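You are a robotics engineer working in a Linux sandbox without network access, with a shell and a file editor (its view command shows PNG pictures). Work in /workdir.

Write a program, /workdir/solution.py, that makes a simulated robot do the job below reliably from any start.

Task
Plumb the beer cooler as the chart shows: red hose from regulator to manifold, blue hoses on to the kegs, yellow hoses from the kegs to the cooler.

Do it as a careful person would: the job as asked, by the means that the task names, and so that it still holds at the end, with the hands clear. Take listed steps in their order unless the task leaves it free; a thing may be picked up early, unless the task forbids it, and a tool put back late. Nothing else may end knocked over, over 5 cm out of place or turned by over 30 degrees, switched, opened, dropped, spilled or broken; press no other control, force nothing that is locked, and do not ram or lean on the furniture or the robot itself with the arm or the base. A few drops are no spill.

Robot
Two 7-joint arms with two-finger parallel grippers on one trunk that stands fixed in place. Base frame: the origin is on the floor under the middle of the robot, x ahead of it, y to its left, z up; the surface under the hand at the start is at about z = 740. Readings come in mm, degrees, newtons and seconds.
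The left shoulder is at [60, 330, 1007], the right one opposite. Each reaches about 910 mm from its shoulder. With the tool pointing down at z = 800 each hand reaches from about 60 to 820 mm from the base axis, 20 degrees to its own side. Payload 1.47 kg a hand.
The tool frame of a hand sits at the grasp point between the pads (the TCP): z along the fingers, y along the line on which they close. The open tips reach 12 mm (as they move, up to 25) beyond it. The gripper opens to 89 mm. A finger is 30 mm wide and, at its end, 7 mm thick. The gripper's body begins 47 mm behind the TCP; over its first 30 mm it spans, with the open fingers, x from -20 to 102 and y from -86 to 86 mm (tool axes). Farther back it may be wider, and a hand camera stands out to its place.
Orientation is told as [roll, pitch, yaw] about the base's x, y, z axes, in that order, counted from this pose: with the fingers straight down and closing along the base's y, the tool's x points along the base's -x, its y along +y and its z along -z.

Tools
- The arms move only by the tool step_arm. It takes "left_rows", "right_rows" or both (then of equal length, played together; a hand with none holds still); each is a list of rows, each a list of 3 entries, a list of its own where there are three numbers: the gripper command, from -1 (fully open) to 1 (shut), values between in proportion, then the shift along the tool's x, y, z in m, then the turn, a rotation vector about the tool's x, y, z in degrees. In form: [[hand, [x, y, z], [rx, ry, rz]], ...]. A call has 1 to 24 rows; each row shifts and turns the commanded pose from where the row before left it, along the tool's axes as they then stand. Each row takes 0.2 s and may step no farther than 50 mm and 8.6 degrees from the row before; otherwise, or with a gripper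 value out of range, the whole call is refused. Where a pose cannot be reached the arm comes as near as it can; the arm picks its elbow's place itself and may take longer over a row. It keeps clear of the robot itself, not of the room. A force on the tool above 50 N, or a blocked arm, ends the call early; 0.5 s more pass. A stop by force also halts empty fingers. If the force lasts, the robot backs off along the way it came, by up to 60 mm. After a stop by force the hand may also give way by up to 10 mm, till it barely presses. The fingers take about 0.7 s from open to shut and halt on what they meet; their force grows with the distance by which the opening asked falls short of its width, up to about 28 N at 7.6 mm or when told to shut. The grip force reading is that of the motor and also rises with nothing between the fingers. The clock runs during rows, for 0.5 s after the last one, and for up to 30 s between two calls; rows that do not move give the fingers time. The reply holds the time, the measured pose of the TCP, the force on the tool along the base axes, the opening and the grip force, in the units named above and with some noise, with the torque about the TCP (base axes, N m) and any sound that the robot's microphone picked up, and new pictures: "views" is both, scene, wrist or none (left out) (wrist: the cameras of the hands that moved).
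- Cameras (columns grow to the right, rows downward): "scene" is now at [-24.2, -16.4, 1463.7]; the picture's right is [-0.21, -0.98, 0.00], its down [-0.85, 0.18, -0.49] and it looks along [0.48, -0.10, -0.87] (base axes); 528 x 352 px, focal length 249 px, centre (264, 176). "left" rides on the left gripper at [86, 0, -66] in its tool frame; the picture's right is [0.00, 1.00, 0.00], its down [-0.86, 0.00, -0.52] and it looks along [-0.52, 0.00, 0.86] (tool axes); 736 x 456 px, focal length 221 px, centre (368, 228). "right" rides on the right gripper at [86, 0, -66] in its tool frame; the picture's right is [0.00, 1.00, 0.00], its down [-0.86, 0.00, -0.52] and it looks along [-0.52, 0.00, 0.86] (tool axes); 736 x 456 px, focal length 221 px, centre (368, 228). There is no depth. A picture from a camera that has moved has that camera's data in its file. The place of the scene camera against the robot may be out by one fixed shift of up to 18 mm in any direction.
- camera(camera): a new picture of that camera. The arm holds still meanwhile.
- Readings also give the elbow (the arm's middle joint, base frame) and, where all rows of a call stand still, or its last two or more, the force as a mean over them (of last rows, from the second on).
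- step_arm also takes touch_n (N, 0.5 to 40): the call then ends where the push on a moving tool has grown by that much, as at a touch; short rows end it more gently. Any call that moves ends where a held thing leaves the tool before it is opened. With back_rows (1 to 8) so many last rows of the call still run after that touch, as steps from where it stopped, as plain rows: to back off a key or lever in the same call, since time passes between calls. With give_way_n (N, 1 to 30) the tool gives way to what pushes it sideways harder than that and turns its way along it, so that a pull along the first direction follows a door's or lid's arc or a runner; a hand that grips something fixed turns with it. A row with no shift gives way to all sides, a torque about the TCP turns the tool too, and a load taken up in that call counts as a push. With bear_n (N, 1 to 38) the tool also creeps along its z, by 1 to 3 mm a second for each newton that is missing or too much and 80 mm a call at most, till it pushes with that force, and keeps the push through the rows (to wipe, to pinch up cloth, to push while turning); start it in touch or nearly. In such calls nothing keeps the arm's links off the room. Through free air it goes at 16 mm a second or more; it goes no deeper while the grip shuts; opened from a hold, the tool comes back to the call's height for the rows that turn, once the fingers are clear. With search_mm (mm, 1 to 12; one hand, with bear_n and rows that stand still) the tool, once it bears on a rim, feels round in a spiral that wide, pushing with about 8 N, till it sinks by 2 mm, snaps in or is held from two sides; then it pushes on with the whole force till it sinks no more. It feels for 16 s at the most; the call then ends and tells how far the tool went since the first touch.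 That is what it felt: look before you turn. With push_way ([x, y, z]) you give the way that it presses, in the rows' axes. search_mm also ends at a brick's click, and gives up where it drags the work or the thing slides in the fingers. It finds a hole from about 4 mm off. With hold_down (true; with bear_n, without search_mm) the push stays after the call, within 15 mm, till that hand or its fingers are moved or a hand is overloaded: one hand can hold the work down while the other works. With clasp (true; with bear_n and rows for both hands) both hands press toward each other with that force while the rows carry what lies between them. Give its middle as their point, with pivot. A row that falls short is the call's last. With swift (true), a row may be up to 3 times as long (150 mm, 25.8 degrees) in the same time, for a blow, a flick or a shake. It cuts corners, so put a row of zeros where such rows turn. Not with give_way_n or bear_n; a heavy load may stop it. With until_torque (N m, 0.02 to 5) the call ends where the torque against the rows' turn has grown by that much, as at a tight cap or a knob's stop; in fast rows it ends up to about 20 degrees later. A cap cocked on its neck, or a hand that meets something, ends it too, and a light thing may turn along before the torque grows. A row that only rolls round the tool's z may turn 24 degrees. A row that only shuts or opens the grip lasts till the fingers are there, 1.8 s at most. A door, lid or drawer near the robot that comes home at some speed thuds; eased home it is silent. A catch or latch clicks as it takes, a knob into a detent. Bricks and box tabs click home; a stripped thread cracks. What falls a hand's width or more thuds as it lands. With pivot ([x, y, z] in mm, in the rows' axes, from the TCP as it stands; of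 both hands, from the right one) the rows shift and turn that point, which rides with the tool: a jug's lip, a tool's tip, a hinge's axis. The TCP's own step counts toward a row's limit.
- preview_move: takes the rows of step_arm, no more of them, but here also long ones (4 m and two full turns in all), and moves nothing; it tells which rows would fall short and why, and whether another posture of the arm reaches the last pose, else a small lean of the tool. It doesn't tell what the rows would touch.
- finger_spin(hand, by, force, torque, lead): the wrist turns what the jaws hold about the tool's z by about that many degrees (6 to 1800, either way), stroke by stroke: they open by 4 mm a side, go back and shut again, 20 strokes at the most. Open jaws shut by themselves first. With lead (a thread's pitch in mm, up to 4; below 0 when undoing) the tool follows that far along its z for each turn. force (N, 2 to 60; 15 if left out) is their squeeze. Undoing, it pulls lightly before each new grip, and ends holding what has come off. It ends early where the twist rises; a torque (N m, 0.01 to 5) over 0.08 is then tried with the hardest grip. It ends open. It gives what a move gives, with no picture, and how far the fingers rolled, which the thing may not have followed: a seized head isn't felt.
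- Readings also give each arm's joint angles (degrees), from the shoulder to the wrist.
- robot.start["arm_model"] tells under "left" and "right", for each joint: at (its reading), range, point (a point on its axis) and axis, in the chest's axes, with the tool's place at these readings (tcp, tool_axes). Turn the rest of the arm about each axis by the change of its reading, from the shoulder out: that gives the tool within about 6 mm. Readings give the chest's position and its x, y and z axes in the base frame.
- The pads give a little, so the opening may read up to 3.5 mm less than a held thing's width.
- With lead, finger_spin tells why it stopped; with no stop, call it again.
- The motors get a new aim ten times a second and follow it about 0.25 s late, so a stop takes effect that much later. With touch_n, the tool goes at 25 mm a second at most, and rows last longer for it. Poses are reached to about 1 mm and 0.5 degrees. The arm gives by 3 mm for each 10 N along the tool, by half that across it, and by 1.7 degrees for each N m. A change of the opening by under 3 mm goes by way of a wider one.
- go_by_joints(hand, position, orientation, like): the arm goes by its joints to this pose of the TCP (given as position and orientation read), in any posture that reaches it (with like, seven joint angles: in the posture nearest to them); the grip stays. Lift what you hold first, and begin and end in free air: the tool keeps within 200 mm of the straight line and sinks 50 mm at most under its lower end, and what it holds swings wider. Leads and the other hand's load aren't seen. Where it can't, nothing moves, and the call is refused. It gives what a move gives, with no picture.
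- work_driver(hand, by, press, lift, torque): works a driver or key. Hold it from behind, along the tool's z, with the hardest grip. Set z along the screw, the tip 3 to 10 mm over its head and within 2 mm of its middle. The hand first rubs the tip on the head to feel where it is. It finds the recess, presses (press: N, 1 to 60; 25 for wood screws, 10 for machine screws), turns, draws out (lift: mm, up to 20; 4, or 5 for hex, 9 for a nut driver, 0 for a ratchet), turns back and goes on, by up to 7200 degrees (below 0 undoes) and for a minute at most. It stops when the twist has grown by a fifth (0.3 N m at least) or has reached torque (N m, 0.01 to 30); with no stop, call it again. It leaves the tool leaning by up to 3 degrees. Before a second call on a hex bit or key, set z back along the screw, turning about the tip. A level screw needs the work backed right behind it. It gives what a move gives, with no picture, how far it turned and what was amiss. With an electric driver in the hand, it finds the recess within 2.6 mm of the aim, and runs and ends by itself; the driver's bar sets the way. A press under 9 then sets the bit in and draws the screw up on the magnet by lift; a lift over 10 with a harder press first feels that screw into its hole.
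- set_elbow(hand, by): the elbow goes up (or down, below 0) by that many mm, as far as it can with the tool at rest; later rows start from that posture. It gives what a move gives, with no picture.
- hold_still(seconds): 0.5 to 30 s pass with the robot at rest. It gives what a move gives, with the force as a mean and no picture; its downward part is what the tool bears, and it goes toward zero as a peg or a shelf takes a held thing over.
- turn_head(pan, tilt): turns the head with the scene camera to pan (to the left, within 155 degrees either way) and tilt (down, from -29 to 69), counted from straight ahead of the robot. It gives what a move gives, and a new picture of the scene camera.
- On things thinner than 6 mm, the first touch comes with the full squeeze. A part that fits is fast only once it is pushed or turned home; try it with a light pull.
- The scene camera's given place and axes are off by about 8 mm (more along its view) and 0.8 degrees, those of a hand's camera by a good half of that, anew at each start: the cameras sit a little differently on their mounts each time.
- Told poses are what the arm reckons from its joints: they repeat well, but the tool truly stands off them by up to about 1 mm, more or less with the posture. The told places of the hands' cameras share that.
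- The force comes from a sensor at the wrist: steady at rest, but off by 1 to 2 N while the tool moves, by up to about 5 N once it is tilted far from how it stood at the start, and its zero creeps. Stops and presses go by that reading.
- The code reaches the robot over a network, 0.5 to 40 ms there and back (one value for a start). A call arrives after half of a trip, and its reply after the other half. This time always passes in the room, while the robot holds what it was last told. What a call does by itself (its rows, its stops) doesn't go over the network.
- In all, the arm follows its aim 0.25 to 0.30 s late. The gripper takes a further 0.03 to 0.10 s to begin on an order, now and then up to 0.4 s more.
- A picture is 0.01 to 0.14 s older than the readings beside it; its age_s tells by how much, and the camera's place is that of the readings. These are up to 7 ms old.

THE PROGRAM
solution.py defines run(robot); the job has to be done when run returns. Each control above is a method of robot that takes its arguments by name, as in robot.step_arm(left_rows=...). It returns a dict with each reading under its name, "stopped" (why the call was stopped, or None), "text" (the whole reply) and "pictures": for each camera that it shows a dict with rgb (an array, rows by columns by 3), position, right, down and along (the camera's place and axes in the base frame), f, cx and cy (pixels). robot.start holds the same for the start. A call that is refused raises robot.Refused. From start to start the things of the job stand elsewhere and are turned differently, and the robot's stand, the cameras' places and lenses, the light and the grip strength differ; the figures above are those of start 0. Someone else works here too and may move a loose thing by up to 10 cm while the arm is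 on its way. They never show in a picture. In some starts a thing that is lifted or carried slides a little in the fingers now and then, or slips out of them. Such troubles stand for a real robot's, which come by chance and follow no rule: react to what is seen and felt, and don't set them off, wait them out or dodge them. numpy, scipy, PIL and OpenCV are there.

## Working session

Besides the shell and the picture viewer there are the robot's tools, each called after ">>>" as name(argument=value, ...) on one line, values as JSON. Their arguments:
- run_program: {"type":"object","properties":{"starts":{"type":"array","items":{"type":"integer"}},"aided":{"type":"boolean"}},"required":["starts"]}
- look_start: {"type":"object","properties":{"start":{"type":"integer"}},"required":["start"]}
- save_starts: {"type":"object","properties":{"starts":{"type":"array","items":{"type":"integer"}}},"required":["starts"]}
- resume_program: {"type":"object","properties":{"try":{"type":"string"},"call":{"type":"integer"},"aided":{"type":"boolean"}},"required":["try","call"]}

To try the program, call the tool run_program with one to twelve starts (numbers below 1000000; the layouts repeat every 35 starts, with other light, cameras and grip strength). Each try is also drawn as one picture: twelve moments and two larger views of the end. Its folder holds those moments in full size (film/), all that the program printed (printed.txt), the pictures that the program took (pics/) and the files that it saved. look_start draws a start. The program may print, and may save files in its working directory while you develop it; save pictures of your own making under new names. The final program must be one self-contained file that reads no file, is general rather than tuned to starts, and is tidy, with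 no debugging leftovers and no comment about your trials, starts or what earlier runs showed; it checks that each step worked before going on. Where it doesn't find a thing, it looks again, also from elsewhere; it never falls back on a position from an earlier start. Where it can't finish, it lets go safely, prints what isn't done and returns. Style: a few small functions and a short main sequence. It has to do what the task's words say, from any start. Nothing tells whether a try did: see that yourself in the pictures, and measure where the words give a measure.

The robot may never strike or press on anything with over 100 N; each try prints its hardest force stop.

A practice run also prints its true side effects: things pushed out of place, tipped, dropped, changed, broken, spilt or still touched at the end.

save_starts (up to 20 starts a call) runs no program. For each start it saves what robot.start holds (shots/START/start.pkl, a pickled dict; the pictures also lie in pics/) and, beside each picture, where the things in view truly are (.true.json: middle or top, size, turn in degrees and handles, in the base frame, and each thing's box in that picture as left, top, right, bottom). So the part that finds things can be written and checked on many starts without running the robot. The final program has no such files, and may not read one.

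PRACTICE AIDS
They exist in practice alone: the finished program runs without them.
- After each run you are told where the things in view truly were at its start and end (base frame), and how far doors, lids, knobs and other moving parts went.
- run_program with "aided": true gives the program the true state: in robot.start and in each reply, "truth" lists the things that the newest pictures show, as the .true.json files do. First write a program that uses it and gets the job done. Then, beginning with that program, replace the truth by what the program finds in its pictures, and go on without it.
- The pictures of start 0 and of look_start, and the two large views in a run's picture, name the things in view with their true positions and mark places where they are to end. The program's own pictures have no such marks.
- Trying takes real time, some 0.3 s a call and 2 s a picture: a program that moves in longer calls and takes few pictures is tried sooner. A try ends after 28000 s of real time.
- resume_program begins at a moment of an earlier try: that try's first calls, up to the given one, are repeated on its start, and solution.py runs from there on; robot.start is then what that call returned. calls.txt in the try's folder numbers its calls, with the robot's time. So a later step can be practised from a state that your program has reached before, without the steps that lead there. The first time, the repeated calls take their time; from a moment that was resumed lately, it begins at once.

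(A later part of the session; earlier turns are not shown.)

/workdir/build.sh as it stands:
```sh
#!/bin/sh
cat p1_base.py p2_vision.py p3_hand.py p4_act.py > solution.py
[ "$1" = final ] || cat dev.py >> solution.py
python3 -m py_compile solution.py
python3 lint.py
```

```bash
cd /workdir && cat build.sh && wc -l p*.py solution.py && cat p4_act.py
```

```text
#!/bin/sh
if [ "$1" = final ]; then cat p1_base.py p2_vision.py p3_hand.py p4_act.py | grep -v '^ *note(' > solution.py
else cat p1_base.py p2_vision.py p3_hand.py p4_act.py dev.py > solution.py; fi
python3 -m py_compile solution.py
python3 lint.py
   153 p1_base.py
   404 p2_vision.py
   108 p3_hand.py
   519 p4_act.py
  1175 solution.py
  2359 total


# ---------------------------------------------------------------- looking round

# Where the left hand looks at the sockets from, as [x, y, z, roll, pitch, yaw]; the right one mirrors it.
OUTLOOKS = ((-110, 80, 190, 0, -25, 0), (-120, 60, 240, 0, -20, -20), (-130, 160, 160, 25, -25, 10),
            (-130, 260, 160, 0, -15, 20), (-140, 200, 160, 0, -15, 50), (-140, 130, 180, 0, 0, 100))


def inspect_equipment(hands, offset):
    """Looks at the sockets with each hand in turn: the equipment's frame and the cameras' mounts."""
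    shots = []
    for index, hand in enumerate(hands):
        hands[1 - index].park()
        hand.park()
        hand.travel(pose(offset) @ tool((330, 100 * hand.sign, 1020)))
        shots.append((index, hand.picture()))
        rig = rough_rig([picture for _, picture in shots[:1] + shots[-1:]])
        for outlook in np.multiply(OUTLOOKS, (1, hand.sign, 1, hand.sign, 1, hand.sign)):
            hand.move(pose(rig[:3] + offset, (0, 0, rig[3])) @ tool(outlook[:3], outlook[3:]))
            shots.append((index, hand.picture()))
        hand.move(shifted(hand.aim, z=100))
    return fit_rig(shots, rig)


def locate_equipment(hands):
    """Finds the equipment, if need be from several places, and makes its frame that of the hands."""
    for offset in ((0, 0, 0), (-20, 40, 30), (0, -40, 50)):
        with suppress(Trouble):
            frame, mounts = inspect_equipment(hands, offset)
            for hand, mount in zip(hands, mounts):
                hand.reframe(frame, mount)
            return
    raise Trouble("the equipment was not found")


def survey(hands, colour, tries):
    """Four views from above of where the hoses of this colour lie; on later tries, from other places."""
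    offset = RANDOM.uniform(-70, 70) if tries else 0
    for hand in hands:
        hand.park()
    hand, middle, views = hands[colour == "yellow"], {"red": 180, "blue": 70, "yellow": -210}[colour], []
    for x, y, pitch in ((-70, 80, 0), (-195, 130, 15), (-195, -60, 15), (-70, -130, 0)):
        hand.travel(tool((x, middle + offset + y * hand.sign, SAFE_HEIGHT), (0, pitch, 180)))
        views.append(hand.look())
    return views


def pairings(items):
    """Yields every way to split the items into pairs."""
    if not items:
        yield []
    for other in items[1:]:
        for rest in pairings([item for item in items[1:] if item != other]):
            yield [(items[0], other)] + rest


# A plug (None if it is hidden), the socket that it belongs in and the path of its hose.
Job = namedtuple("Job", "plug socket path")


class Scene:
    """What a survey shows of the hoses of one colour; snapped holds the sockets that were heard to snap."""

    def __init__(self, views, colour, snapped):
        self.views, self.colour, self.snapped = views, colour, snapped
        clouds = {name: hose_cloud(views, name) for name in CHART}
        self.seated = [socket for socket in sockets_of(colour) if socket in snapped and self.is_home(socket)]
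        self.empty = [socket for socket in sockets_of(colour) if socket not in self.seated]
        self.loose = find_plugs(views, colour, clouds[colour], [*map(home_pose, self.seated)])
        self.cloud = np.vstack([*clouds.values(), *map(balls, self.loose)])
        self.solids = [*FIXTURES.values()] + [
            (*transform(home_pose(socket), [(TAIL, 0, 0), (0, 0, 0)]), BARREL_RADIUS)
            for socket in snapped if socket not in self.empty]

    def is_home(self, socket):
        """Whether a plug is seen to sit home in the socket."""
        plug = fit_plug(self.views, self.colour, home_pose(socket), spread=(5, .5, .2, 1, 1))
        note(' holds', socket, inv(home_pose(socket)) @ plug, misfit(self.views, self.colour, [plug], excess=0))
        return (misfit(self.views, self.colour, [plug], excess=0)[0] < .4
                and home_pose(socket)[0, 3] - plug[0, 3] < 4)

    def hoses(self, doubt):
        """The hoses as (plug, other plug or None if it is hidden, path), a seated plug first."""
        plugs, count = [*map(home_pose, self.seated), *self.loose], len(sockets_of(self.colour))
        halves = [trace(self.views, self.colour, plug) for plug in plugs]
        costs, paths = defaultdict(lambda: 45), {}
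        for i, j in itertools.combinations(range(len(plugs)), 2):
            cost, paths[i, j] = join(halves[i], halves[j])
            costs[i, j] = min(cost, 60) - self.affinity(plugs[i], plugs[j])
        options = sorted((sum(costs[pair] for pair in pairs), pairs) for pairs in pairings([*range(count)]))
        note(' costs', {p: round(c) for p, c in costs.items()}, options[0][1])
        if self.seated and options[1:] and options[1][0] - options[0][0] < doubt:
            raise Trouble("the hoses cannot be told apart")
        return [(plugs[i], plugs[j] if j < len(plugs) else None,
                 paths[i, j] if costs[i, j] < 45 else trace(self.views, self.colour, plugs[i], .85)[0][0])
                for i, j in options[0][1] if i < len(plugs)]

    def affinity(self, plug, other):
        """How strongly the places of two plugs suggest that they are the ends of one hose."""
        if (socket_at(plug), socket_at(other)) in PARTNER.items():
            return 8 if len(self.seated) == 2 else 80
        return 8 * (not socket_at(plug) and apart(plug, other) < 55 and plug[:3, 0] @ other[:3, 0] > .9)

    def jobs(self, tries):
        """For each unfinished hose its possible next jobs: a begun hose first, then the hindmost.

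        After some tries a seated plug is taken out again, if its mate cannot be got at or if its
        line turns out to hold two different hoses.
        """
        free = [line for line in CHART[self.colour] if {*line} <= {*self.empty}]
        begun, fresh = [], []
        for plug, mate, path in self.hoses(6 - 2 * tries):
            socket = socket_at(plug)
            if PARTNER.get(socket) in self.empty:
                anew = [Job(plug, socket, path)] * (tries > (1 if mate is None else 5))
                begun.append(anew + [Job(mate, PARTNER[socket], path[::-1])])
            elif free and (not socket or tries > 2 and not socket_at(mate)):
                goal = max(free[0], key=lambda name: SOCKETS[name][1] * handedness(path, self.colour))
                fresh.append([Job(plug, goal, path)] + [Job(mate, PARTNER[goal], path[::-1])] * (not socket))
        return begun + sorted(fresh, key=lambda jobs: -jobs[0].path[:, 0].max())

    def other_than(self, path):
        """The cloud without this stretch of hose and the plugs at its ends."""
        ends = [path[end] + np.outer(range(8), path[end] - path[before]) for end, before in ((0, 1), (-1, -2))]
        return self.cloud[~near(self.cloud, np.vstack([path, *ends]), 9)]

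    def clear_of_solids(self, at, opening):
        """Whether the gripper at this pose keeps off the equipment and the seated plugs."""
        points = np.vstack([lattice(solid, 7) for solid in gripper_solids(opening)])
        return distance_to(self.solids, transform(at, points)).min() > 2

    def room(self, grasp):
        """The grasp's clearance from the hoses and plugs, other than the piece that it takes."""
        cloud = self.cloud[near(self.cloud, [place_of(grasp.target)], 180)]
        own = (near(cloud, grasp.job.path[max(0, grasp.index - 6):grasp.index + 7], 7)
               | near(cloud, core(grasp.target), grasp.width / 2 + 2))
        return clearance(cloud[~own], grasp.target @ grasp.hold, grasp.opening)


def socket_at(at):
    """The socket that a plug, or the tool that holds it, is at; else None."""
    return next((socket for socket, place in SOCKETS.items()
                 if at is not None and norm(place_of(at) - place - (-20, 0, 10)) < 22), None)


def handedness(path, colour):
    """Above 0 if the hose's hairpin bend turns left. Plugged in against its bend, a hose curls."""
    bend = path[HOSE_LENGTH[colour] // 12 - 14:][:31]
    return np.cross(bend, np.roll(bend, -1, 0))[:, 2].sum()


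def clearance(cloud, at, opening):
    """The distance to the cloud: from the fingertips, and from the parts that could hook a hose."""
    local = transform(inv(at), cloud[:, :3])
    room = distance_to(gripper_solids(opening), local) - cloud[:, 3]
    return room[local[:, 2] > 0].min(initial=20), np.sort([*room[local[:, 2] < -25], 20, 20, 20])[2]


def near(cloud, points, reach):
    """Which of the cloud's points are near any of the points; heights count less, as they are less sure."""
    return cdist(cloud[:, :3], points, w=(1, 1, .25)).min(1, initial=np.inf) < reach


# ---------------------------------------------------------------- choosing a grasp

# The target is the plug (index 0) or a piece of its path; hold is the tool's pose in the target's frame.
Grasp = namedtuple("Grasp", "job target width hold opening index")


def holds(along, leans):
    """Tool poses at a place along a target's axis; a lean is (roll, pitch, height over the axis)."""
    return [pose((along, 0, 0), (roll, pitch, 0)) @ tool((0, 0, height), (0, 0, flip))
            for flip in (180, 0) for roll, pitch, height in leans]


def barrel_grasps(job):
    leans = (0, 0, 18.5), (0, -9, 20), (14, 0, 21.5), (-14, 0, 21.5)
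    return [Grasp(job, job.plug, 2 * BARREL_RADIUS, hold, opening, 0)
            for hold in holds(-7, leans) for opening in (28, 22) if job.plug is not None]


def pin_grasps(job):
    """Grasps that fit beside a touching plug, where there is no room for a finger at the barrel."""
    leans = (0, 0, 20), (20, 0, 21), (-20, 0, 21)
    return [Grasp(job, job.plug, 2 * PIN_RADIUS, hold, opening, 0)
            for hold in holds(TIP + 5, leans) for opening in (16, 11) if job.plug is not None]


def hose_grasps(scene, job, spacing):
    """Grasps of the straight pieces of a hose's leg that lie that far from the rest of it."""
    grasps = []
    for i in range(4, len(job.path) // 2 + 1):
        piece, rest = job.path[i - 2:i + 3], np.delete(job.path, np.s_[max(0, i - 6):i + 7], axis=0)
        shown = np.mean([view.support(scene.colour, piece) for view in scene.views])
        level = abs(piece[0, 2] - piece[-1, 2]) < 12 and -3 < piece[2, 2] < 60
        straight = norm(job.path[i - 4] - 2 * job.path[i] + job.path[i + 4]) < 11
        if shown > .8 and level and straight and cdist(piece[:, :2], rest[:, :2]).min() > spacing:
            spot = raised(upright(piece.mean(0), (piece[0] - piece[-1]) * (1, 1, 0)), HOSE_RADIUS)
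            leans = [(roll, 0, FINGERTIP - min(spot[2, 3] - abs(roll) / 7, 9)) for roll in (0, 14, -14)]
            grasps += [Grasp(job, spot, 2 * HOSE_RADIUS, hold, opening, i)
                       for hold in holds(0, leans) for opening in (20, 12)]
    return grasps


def hover(grasp):
    """The tool pose from which the target is looked at closely."""
    return grasp.target @ grasp.hold @ pose((-15, 0, -70))


def merit(grasp):
    """How good a grasp is, apart from its room. A plug at the table's edge is urgent, a seated one can wait."""
    value = grasp.opening / 8 + grasp.hold[0, 0] / 2 - 8 * norm(grasp.hold[:2, 2]) - grasp.index / 4
    urgency = -10 if socket_at(grasp.target) else np.interp(grasp.target[0, 3] - TABLE_EDGE, (0, 40), (6, 0))
    return value + (urgency + 4 * grasp.job.socket.startswith("keg")) * (grasp.index == 0)


def ranked(scene, grasps, tried, squeeze):
    """The grasps that lack less room than squeeze and have not been tried twice, the best first."""
    scored = []
    for grasp in grasps:
        low, high = scene.room(grasp)
        repeats = sum(apart(earlier, grasp.target @ grasp.hold) < 15 for earlier in tried)
        if low > -squeeze and high > 2 and repeats < 2:
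            scored.append((merit(grasp) + min(low, 4) + min(high, 15) / 8 - 3 * repeats, grasp))
    for _, grasp in sorted(scored, key=lambda entry: -entry[0]):
        at = grasp.target @ grasp.hold
        stages = (at, grasp.opening), (at @ pose((0, 0, -26)), 0), (hover(grasp), 0)
        if all(scene.clear_of_solids(*stage) for stage in stages):
            note('  option', at, grasp.opening, scene.room(grasp))
            yield grasp


def seat(grasp):
    """The tool's pose when the held plug is home."""
    roll = np.degrees(np.arcsin(grasp.hold[1, 2]))
    return home_pose(grasp.job.socket) @ pose(turn=(-roll, 0, 0)) @ grasp.hold


def way_out(at):
    """Poses that lift what is held at this tool pose, first drawing it back if it is at a socket."""
    free = shifted(at, x=-25 if socket_at(at) else 0)
    return [free, free @ pose((0, 0, -30))]


def high_way(scene, grasp, start, goal):
    """Lift and carry for a hose's first plug: so high that the hose slides out from among the others.

    A hose that is begun anew comes down at a random place, so that it will lie differently.
    """
    share = RANDOM.uniform(.3, .9) if socket_at(grasp.target) else .25
    across = (1 - share) * goal[1, 3] + share * SOCKETS[PARTNER[grasp.job.socket]][1]
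    top = np.array([-160, across, HOSE_LENGTH[scene.colour] - 45])
    tops = [shifted(end, *top - place_of(end)) for end in (start, goal)]
    return [raised(start, .6 * top[2]), tops[0]], [tops[1], goal]


def low_way(scene, start, goal):
    """Lift and carry for a hose's second plug: clear of the kegs and just over the hoses between."""
    ends = [shifted(end, x=min(0, -115 - end[0, 3])) for end in (start, goal)]
    passed = cdist(scene.cloud[:, :2], np.linspace(ends[0][:2, 3], ends[1][:2, 3], 20)).min(1) < 50
    height = max(scene.cloud[passed, 2].max(initial=150) + 45, goal[2, 3])
    return [raised(start, height)], [raised(ends[0], height), raised(ends[1], height), ends[1], goal]


def way_to_socket(scene, grasp):
    """The poses that lift a plug, and those that then bring it before its socket."""
    start, goal = way_out(grasp.target @ grasp.hold)[-1], shifted(seat(grasp), x=-45, z=35)
    if PARTNER[grasp.job.socket] in scene.empty:
        return high_way(scene, grasp, start, goal)
    return low_way(scene, start, goal)


def way_home(grasp):
    """The tool's pose when the plug is home, and its way up from there if the push has tilted it."""
    home = seat(grasp)
    tilted = turned(home, (0, 10, 0), SOCKETS[grasp.job.socket])
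    return [home, shifted(tilted, z=40), raised(home, SAFE_HEIGHT)]


def elbow_room(points, cloud, enough=40):
    """How far the points are from the cloud on the table's plane; a raised hose needs a wider berth."""
    gaps = cdist(points.reshape(-1, 3)[:, :2], cloud[:, :2]) - (cloud[:, 2] - 25).clip(0, 45)
    return gaps.min(1, initial=enough).reshape(points.shape[:-1])


def outside(points, margin=0):
    """How far the points are outside the open middle of the table."""
    return distance_to([((TABLE_EDGE + 65, -350, -999), (-110, 400, 999), margin)], points).clip(0)


def swings(scene, grasp, leg, distance):
    """Random moves of the held leg of a hose, first those that best bring its plug into the open."""
    path, at, others = grasp.job.path, grasp.target @ grasp.hold, scene.other_than(leg)
    moves = np.array([pose((x, y, 0)) @ turned(np.eye(4), (0, 0, yaw), leg[-1])
                      for x, y, yaw in RANDOM.normal(size=(3000, 3)) * (60, 60, 30)])
    marks = np.array([4 * leg[0] - 3 * leg[1], place_of(at), transform(at, (85, 0, 0)), leg[-1]])
    plug, grip, camera, bend = moved = np.stack([transform(move, marks) for move in moves], 1)
    shifts = norm(moved - marks[:, None], axis=2)
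    room = (elbow_room(plug, others) + elbow_room((plug + marks[0]) / 2, others, 20)
            + elbow_room(plug - bend + leg[-1], path[-20:]) + elbow_room(grip, others) / 2)
    travel = (shifts[1].clip(0, 44) + shifts[1].clip(0, distance)) / 2 - (.06, 0, .03, .15) @ shifts
    astray = outside(plug) + outside(grip, 30) + outside(camera, 80) + outside(bend, 70) / 2
    stretch = (norm(bend - path[-1], axis=1) - norm(leg[-1] - path[-1])).clip(0)
    tethered = PARTNER[grasp.job.socket] in scene.seated
    return moves[np.argsort(astray + stretch * tethered - room - travel)]


def place_aside(scene, grasp, distance=45):
    """A tool pose, about that far off, above where the held leg of a hose can be laid down."""
    leg, at = grasp.job.path[:len(grasp.job.path) // 2], grasp.target @ grasp.hold
    goals, others = swings(scene, grasp, leg, distance)[:500] @ at, scene.other_than(leg)
    arches = others[others[:, 2] > 60]
    unhooked = (goal for goal in goals if scene.clear_of_solids(goal, 28)
                and all(clearance(arches, blend(at, goal, share), 28)[1] > 2 for share in (.25, .5, .75, 1)))
    return shifted(next(unhooked, goals[0]), z=30)


def able_hand(hands, grasp, way):
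    """A hand that can make the grasp and go on along the way, or None."""
    stops = [grasp.target @ grasp.hold, *way]
    for hand in sorted(hands, key=lambda hand: max(map(hand.stretch, stops))):
        if all(180 < hand.stretch(stop) < 700 for stop in stops):
            hands[hand is hands[0]].park()
            if hand.reaches(*stops):
                return hand
    return None


def choices(scene, tried, tries):
    """Yields (action, grasp, way) for what could be done next, the most useful first.

    The more tries have been in vain, the more hoses and the tighter grasps are considered.
    """
    for jobs in scene.jobs(tries)[:1 + tries // 3]:
        grasps = [grasp for job in jobs for grasp in barrel_grasps(job)]
        for grasp in ranked(scene, grasps, tried, 1 + tries / 2):
            lift, carry = way_to_socket(scene, grasp)
            yield partial(plug_in, scene, grasp, lift, carry), grasp, lift + carry + way_home(grasp)
        grasps += [grasp for job in jobs for grasp in pin_grasps(job) + hose_grasps(scene, job, 11 - 1.5 * tries)]
        for grasp in ranked(scene, grasps, tried, 1 + tries / 2):
            goal = place_aside(scene, grasp, min(45 + 20 * tries, 110))
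            yield partial(lay_aside, goal), grasp, [goal]


def plan(hands, scene, options):
    """The first of the options that is clear of the equipment and that a hand can do, with that hand."""
    for action, grasp, way in itertools.islice(options, 60):
        if all(scene.clear_of_solids(at, 28) for at in way) and (hand := able_hand(hands, grasp, way)):
            return hand, action, grasp, way
    raise Trouble("no plug can be taken")


# ---------------------------------------------------------------- handling a plug

def sight_plug(view, scene, plug):
    """The plug's pose by a close look, which also tells whether it has been moved."""
    others = beside(plug, scene.loose)
    seen = fit_plug([view], scene.colour, plug, others, spread=(10, 10, .2, 1, 30))
    note('close', misfit([view], scene.colour, [seen], others), misfit([view], scene.colour, [seen], excess=0), 'moved', inv(plug) @ seen)
    if misfit([view], scene.colour, [seen], excess=0)[0] > .35 or apart(seen, plug) > 8:
        raise Trouble("the plug is no longer there")
    return seen if misfit([view], scene.colour, [seen], others)[0] < .25 else plug


def sight_hose(view, scene, spot):
    """The pose of a piece of hose by a close look, which also tells whether it has been moved."""
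    strip = np.array([(x, y, 0) for x in range(-12, 13, 3) for y in (-3, -1.5, 0, 1.5, 3)])
    guesses = [spot @ pose((0, y, 0), (0, 0, yaw)) for y in np.arange(-5, 5.1, .5) for yaw in range(-16, 17, 4)]
    shown = view.sample(view.tint[scene.colour], np.array([transform(guess, strip) for guess in guesses])).mean(1)
    note('close', shown.max(), 'moved', inv(spot) @ guesses[shown.argmax()])
    if shown.max() < .5:
        raise Trouble("the hose is no longer there")
    return guesses[shown.argmax()]


def feel(hand, *goals, force=6, step=5):
    """Goes through the poses until it meets resistance, and tells how far from the last it ended."""
    with suppress(Trouble):
        hand.move(*goals, step=step, touch_n=force)
    return apart(hand.pose, goals[-1])


def check_held(hand, grasp, complaint="the plug has slipped out"):
    if not grasp.width - 4 < hand.gap < 2 * BARREL_RADIUS + 2:
        raise Trouble(complaint)


def pick(hand, scene, grasp):
    """Looks closely at the target, feels its way down to it and grips it."""
    hand.travel(hover(grasp))
    sight = sight_plug if grasp.target is grasp.job.plug else sight_hose
    at = sight(hand.look(), scene, grasp.target) @ grasp.hold
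    hand.move(at @ pose((0, 0, -26)), touch_n=10)
    hand.grip(grasp.opening)
    if feel(hand, at) > 3.5:
        raise Trouble("something is under the fingers")
    hand.grip(0)
    check_held(hand, grasp, "the grasp did not take")


def push(hand, poses, **options):
    hand.play(poses, bear_n=20, push_way=hand.aim[0, :3].tolist(), **options)


def line_up(hand, colour, grasp):
    """Sees how the plug sits in the fingers and brings its tip just before the socket."""
    check_held(hand, grasp)
    view, home = hand.look(), home_pose(grasp.job.socket)
    plug = fit_plug([view], colour, view.tool @ inv(seat(grasp)) @ home, spread=(5, .3, 1, 2, .3))
    goal = home @ inv(plug) @ view.tool
    note('in hand', misfit([view], colour, [plug]), inv(home) @ seat(grasp) @ inv(view.tool) @ plug)
    if apart(goal, seat(grasp)) > 6:
        raise Trouble("the plug sits badly in the fingers")
    before = shifted(goal, x=BARREL_FRONT - TIP - 5)
    hand.move(turned(before, (0, -2, 0), SOCKETS[grasp.job.socket]), touch_n=10)


def insert(hand, grasp):
    """Pushes the held plug into its socket until it snaps, rocking it if it sticks."""
    hand.sounds = ""
    push(hand, [hand.aim] * 4, search_mm=6)
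    for turn in ((0, -5, 0), (0, 0, 4), (0, 10, 0)):
        if "snap" not in hand.sounds:
            check_held(hand, grasp)
            note('wiggle', turn)
            push(hand, [turned(hand.aim, np.multiply(turn, np.sin(phase)), SOCKETS[grasp.job.socket])
                        for phase in np.linspace(0, 2 * np.pi, 17)])
    if "snap" not in hand.sounds:
        hand.move(shifted(hand.aim, x=-40), step=10)
        raise Trouble("the plug did not snap in")


def lay_aside(goal, hand):
    """Takes what the hand holds toward the goal, as far as the hose allows, and sets it down."""
    lift = way_out(hand.aim)
    feel(hand, *lift, raised(goal, lift[-1][2, 3]), force=8)
    feel(hand, shifted(hand.aim, z=FINGERTIP + 3 - hand.aim[2, 3]))


def plug_in(scene, grasp, lift, carry, hand):
    """Takes the held plug to its socket and pushes it home, or else puts it back on the table."""
    scene.snapped.discard(grasp.job.socket)
    try:
        hand.move(*way_out(hand.aim), step=10)
        hand.move(*lift, step=20, touch_n=10)
        hand.move(*carry, step=20)
        line_up(hand, scene.colour, grasp)
        insert(hand, grasp)
    except Trouble:
        if hand.gap > 2:
            lay_aside(place_aside(scene, grasp), hand)
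        raise
    scene.snapped.add(grasp.job.socket)


def let_go(hand, opening):
    """Opens the fingers and rises, backing out from under a hose that catches on the camera."""
    hand.grip(opening)
    free = shifted(hand.aim @ pose((0, 0, -35)), x=-10 if socket_at(hand.aim) else 0)
    for here, there in itertools.pairwise(free @ pose((-back, 0, 0)) for back in (0, 0, 60, 120)):
        feel(hand, here, there, raised(there, SAFE_HEIGHT), force=8, step=11)
        if not hand.stopped:
            return


def advance(hands, scene, tried, tries):
    """Does the most useful thing and tells whether a plug went home. The hand always ends empty."""
    hand, action, grasp = plan(hands, scene, choices(scene, tried, tries))
    note('==', hand, scene.colour, grasp.job.socket, 'INSERT' if action.func is plug_in else 'DRAG', *grasp[1:], seat(grasp) if action.func is plug_in else action.args[0])
    tried.append(grasp.target @ grasp.hold)
    try:
        pick(hand, scene, grasp)
        action(hand)
    finally:
        let_go(hand, max(grasp.opening, grasp.width + 12))
    return action.func is plug_in


def connect(hands, colour, snapped):
    """Works on the hoses of one colour until their plugs are seen to be home or too many tries are in vain.

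    Returns whether the plugs were home at the first look.
    """
    tries = 0
    for attempt in range(15 * len(sockets_of(colour))):
        if tries % PATIENCE == 0:
            tried = []
        try:
            scene = Scene(survey(hands, colour, tries), colour, snapped)
            if not scene.empty or tries >= 2 * PATIENCE:
                return attempt == 0
            tries = 0 if advance(hands, scene, tried, tries % PATIENCE) else tries + 1
        except (Trouble, hands[0].robot.Refused) as trouble:
            note("!! TROUBLE", colour, trouble)
            print(f"Looking again for {colour}: {trouble}.")
            tries += 1
    return False


def plumb(hands, snapped):
    """Goes through the colours until a whole round finds every plug home."""
    for _ in range(4):
        if all([connect(hands, colour, snapped) for colour in CHART]):
            return
    raise Trouble("not every plug is seen to be home")


def run(robot):
    hands, snapped = [Hand(robot, "left"), Hand(robot, "right")], set()
    try:
        locate_equipment(hands)
        plumb(hands, snapped)
        print("All five hoses are plugged in as the chart shows.")
    except (Trouble, robot.Refused) as trouble:
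        print(f"Not finished: {trouble}. Never plugged:", [name for name in SOCKETS if name not in snapped])
    for hand in hands:
        with suppress(Trouble, robot.Refused):
            hand.park()
```

```bash
cd /workdir && sed -i 's/            return hand, action, grasp, way/            return hand, action, grasp/' p4_act.py && ./build.sh final && cat p1_base.py p3_hand.py
```

```text
"""Plumbs the beer cooler: finds each hose with the hand cameras and pushes its plugs home.

Lengths are in mm and angles in degrees. Once the equipment has been found, all poses are in
its frame: the origin is on the table before keg 1, x points into the sockets and z up.
"""
import itertools
from collections import defaultdict, namedtuple
from contextlib import suppress
from functools import partial

import cv2
import numpy as np
from numpy.linalg import inv, norm
from scipy.optimize import least_squares
from scipy.spatial import cKDTree
from scipy.spatial.distance import cdist
from scipy.spatial.transform import Rotation

# The lines of the chart, in the order in which they are plugged.
CHART = {"red": [("regulator", "manifold CO2")],
         "blue": [("manifold GAZ 2", "keg 2 GAZ"), ("manifold GAZ 1", "keg 1 GAZ")],
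         "yellow": [("keg 1 BIERE", "cooler 1"), ("keg 2 BIERE", "cooler 2")]}
PARTNER = {a: b for lines in CHART.values() for line in lines for a, b in (line, line[::-1])}
SOCKETS = {"regulator": (0, 350, 50), "manifold CO2": (0, 245, 50),
           "manifold GAZ 1": (0, 195, 50), "manifold GAZ 2": (0, 145, 50),
           "keg 1 GAZ": (28, 24, 188), "keg 1 BIERE": (28, -24, 188),
           "keg 2 GAZ": (28, -146, 188), "keg 2 BIERE": (28, -194, 188),
           "cooler 1": (0, -341, 50), "cooler 2": (0, -409, 50)}
# Solids are boxes with rounded edges: low corner, high corner, radius added all round.
FIXTURES = {"regulator": ((0, 330, 30), (40, 370, 76), 0),
            "gauge": ((20, 330, 76), (36, 370, 120), 0),
            "bottle": ((70, 350, 50), (260, 350, 50), 32),
            "manifold": ((0, 122, 30), (30, 268, 76), 0),
            "manifold foot": ((4, 122, 0), (55, 268, 30), 0),
            "keg 1": ((54, 0, 0), (54, 0, 115), 64),
            "keg 2": ((54, -170, 0), (54, -170, 115), 64),
            "lug 1": ((-27, -10, 0), (-10, 10, 6), 0),
            "lug 2": ((-27, -180, 0), (-10, -160, 6), 0),
            "coupler 1": ((28, -46, 172), (72, 46, 214), 0),
            "coupler 2": ((28, -216, 172), (72, -124, 214), 0),
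            "cooler block": ((0, -435, 30), (50, -315, 76), 0),
            "cooler": ((45, -465, 0), (230, -285, 225), 0),
            "chart": ((235, -240, 195), (260, 130, 480), 0)}
HOSE_LENGTH = {"red": 384, "blue": 528, "yellow": 528}
HOSE_RADIUS, BARREL_RADIUS, PIN_RADIUS = 3.0, 8.0, 3.0
# Places along a plug's axis, counted from the middle of its coloured barrel.
TAIL, BARREL_BACK, BARREL_FRONT, TIP = -24.5, -14.0, 14.0, 28.5
FINGERTIP = 25.0
TABLE_HEIGHT, TABLE_EDGE = 740.0, -320.0
SAFE_HEIGHT = 255.0
# After so many tries without a plug going home, the search for a grasp begins afresh.
PATIENCE = 12
RANDOM = np.random.default_rng(0)


# ---------------------------------------------------------------- geometry

def pose(place=(0, 0, 0), turn=(0, 0, 0)):
    """A 4 x 4 pose from a place and [roll, pitch, yaw]."""
    matrix = np.eye(4)
    matrix[:3, :3] = Rotation.from_euler("xyz", turn, degrees=True).as_matrix()
    matrix[:3, 3] = place
    return matrix


def tool(place, turn=(0, 0, 0)):
    """A tool pose; with no turn the fingers point down."""
    return pose(place, turn) @ np.diag([-1, 1, -1, 1])


def shifted(matrix, x=0, y=0, z=0):
    return pose((x, y, z)) @ matrix


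def raised(matrix, height):
    return shifted(matrix, z=max(0, height - matrix[2, 3]))


def place_of(matrix):
    return matrix[:3, 3]


def apart(a, b):
    return norm(place_of(a) - place_of(b))


def transform(matrix, points):
    return np.asarray(points) @ matrix[:3, :3].T + place_of(matrix)


def unit(vectors):
    return vectors / (norm(vectors, axis=-1, keepdims=True) + 1e-9)


def bearing(vector):
    return np.degrees(np.arctan2(vector[1], vector[0]))


def wrap(angle, middle=0):
    return (angle - middle + 180) % 360 - 180 + middle


def turn_between(a, b):
    """The rotation vector, in the axes of a, that turns a into b."""
    return Rotation.from_matrix(a[:3, :3].T @ b[:3, :3]).as_rotvec(degrees=True)


def strides(a, b, step):
    """How many rows lead from a to b."""
    return int(max(apart(a, b) / step, norm(turn_between(a, b)) / 8)) + 1


def blend(a, b, share):
    matrix = pose(place_of(a) + share * (place_of(b) - place_of(a)))
    turn = Rotation.from_rotvec(share * turn_between(a, b), degrees=True)
    matrix[:3, :3] = a[:3, :3] @ turn.as_matrix()
    return matrix


def turned(matrix, turn, about):
    """The pose turned by [roll, pitch, yaw] about a point."""
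    return pose(about, turn) @ pose(-np.asarray(about)) @ matrix


def spun(matrix, yaw):
    return turned(matrix, (0, 0, yaw), place_of(matrix))


def distance_to(solids, points):
    """Signed distance from each point to the nearest solid."""
    nearest = np.full(np.shape(points)[:-1], np.inf)
    for low, high, radius in solids:
        out = np.maximum(np.subtract(low, points), np.subtract(points, high))
        nearest = np.minimum(nearest, norm(out.clip(0), axis=-1) + out.max(-1).clip(None, 0) - radius)
    return nearest


def lattice(solid, count=2):
    """Points spread through a solid's box."""
    low, high, radius = solid
    spans = np.linspace(np.subtract(low, radius), np.add(high, radius), count).T
    return np.array(list(itertools.product(*spans)))


def gripper_solids(gap):
    """The gripper in its tool frame: two fingertips, then fingers, links, body, wrist, camera."""
    half = gap / 2
    parts = [((-15, half, 6), (15, half + 7, FINGERTIP)), ((-16, half, -22), (16, half + 13, 6)),
             ((-16, half, -36), (16, half + 26, -14)), ((-16, 8, -47), (16, half + 49, -32))]
    pairs = [((x0, min(s * y0, s * y1), z0), (x1, max(s * y0, s * y1), z1), 0)
             for (x0, y0, z0), (x1, y1, z1) in parts for s in (1, -1)]
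    return pairs + [((-25, -54, -250), (25, 54, -47), 0), ((-46, -44, -250), (46, 44, -110), 0),
                    ((25, -14, -250), (66, 14, -80), 3), ((66, -14, -250), (102, 14, -50), 3)]


# ---------------------------------------------------------------- the arms

# Two ways to hold the elbow outward. The second leaves room to follow a wrist that twists far.
POSTURES = ([-126, 79, 137, 136, -46, 112, 24], [54, -79, -43, 136, -46, 112, 24])


class Trouble(Exception):
    """A step did not work."""


class Hand:
    """One arm with its gripper and its camera."""

    def __init__(self, robot, side):
        self.robot, self.side, self.sign = robot, side, 1 if side == "left" else -1
        self.frame = self.mount = self.aim = np.eye(4)
        self.opening, self.sounds, self.posture = 0, "", None
        self.read(robot.start)

    def read(self, reply):
        self.pose = self.frame @ tool(reply[self.side + "_position"], reply[self.side + "_orientation"])
        self.gap, self.last_joint = reply[self.side + "_finger_gap"], reply[self.side + "_joint angles"][6]
        self.stopped, self.pictures = reply.get("stopped"), reply.get("pictures")
        self.sounds += reply.get("heard") or ""
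        astray = apart(self.aim, self.pose) > 2 or norm(turn_between(self.aim, self.pose)) > 1
        self.aim = blend(self.aim, self.pose, 1 if self.stopped or astray else .3)

    def reframe(self, frame, mount):
        self.aim, self.pose = (frame @ inv(self.frame) @ old for old in (self.aim, self.pose))
        self.frame, self.mount = frame, mount

    def rows(self, poses):
        return [[1 - self.opening / 44.5, (place_of(inv(a) @ b) / 1000).tolist(), turn_between(a, b).tolist()]
                for a, b in itertools.pairwise(poses)]

    def play(self, poses, **options):
        rows, self.aim = self.rows([self.aim] + poses), poses[-1]
        self.read(self.robot.step_arm(**{self.side + "_rows": rows}, **options))

    def move(self, *goals, step=45, **options):
        """Goes through the poses on straight lines, or raises Trouble."""
        while goals:
            poses = [blend(a, b, share) for a, b in itertools.pairwise((self.aim, *goals))
                     for share in np.linspace(0, 1, strides(a, b, step) + 1)[1:]]
            poses, goals = poses[:24], poses[24:]
            self.play(poses, **options)
            if self.stopped or strides(self.pose, poses[-1], 15) > 2:
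                raise Trouble(self.stopped or "the arm fell short")

    def grip(self, opening):
        self.opening = opening
        self.play([self.aim])

    def from_shoulder(self, at):
        return (place_of(at) - transform(self.frame, (60, 330 * self.sign, 0)))[:2]

    def azimuth(self, at):
        return bearing(self.from_shoulder(at))

    def stretch(self, at):
        return norm(self.from_shoulder(at))

    def wrist(self, at, near):
        """About what the arm's last joint reads at a tool pose."""
        return wrap(self.sign * (bearing(at[:3, 0]) - self.azimuth(at)), near)

    def way(self, goal):
        """Poses that lead up, across and down to the goal, turning within the wrist's range."""
        up, over = raised(self.aim, SAFE_HEIGHT), raised(goal, SAFE_HEIGHT)
        wrist = self.wrist(up, self.last_joint)
        spin = (self.sign * (self.wrist(over, np.clip(wrist / 4, -25, -5)) - wrist)
                + self.azimuth(over) - self.azimuth(up))
        unspun, shares = spun(over, -spin), np.linspace(0, 1, int(abs(spin) / 120) + 3)
        return [spun(blend(up, unspun, share), share * spin) for share in shares] + [goal]

    def travel(self, goal):
        self.move(*self.way(goal))

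    def reaches(self, first, *rest):
        """Whether the arm can travel to the first pose and go on. It takes up the posture that suits."""
        wrists = [self.last_joint]
        for passed in (*self.way(first), *rest):
            wrists.append(self.wrist(passed, wrists[-1]))
        if max(map(abs, wrists)) > 212:
            return False
        if (posture := POSTURES[int(max(wrists) > 140)]) != self.posture:
            self.park(posture)
        rows = self.rows([self.aim, *self.way(first), *rest])
        return "fall short" not in self.robot.preview_move(**{self.side + "_rows": rows})["text"]

    def picture(self):
        self.play([self.aim], views="wrist")
        return self.pictures[self.side]

    def look(self):
        return View(self.picture(), self.frame, self.mount, self.gap)

    def park(self, posture=POSTURES[0]):
        """Goes out of the other arm's way."""
        place, turn = [290, 480 * self.sign, 1030], [0, 0, 180]
        if apart(self.pose, self.frame @ tool(place)) > 10 or posture != self.posture:
            with suppress(Trouble):
                self.travel(self.frame @ tool(place, turn))
            with suppress(self.robot.Refused):
                self.read(self.robot.go_by_joints(hand=self.side, position=place, orientation=turn, like=posture))
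        self.opening, self.posture = 0, posture
```

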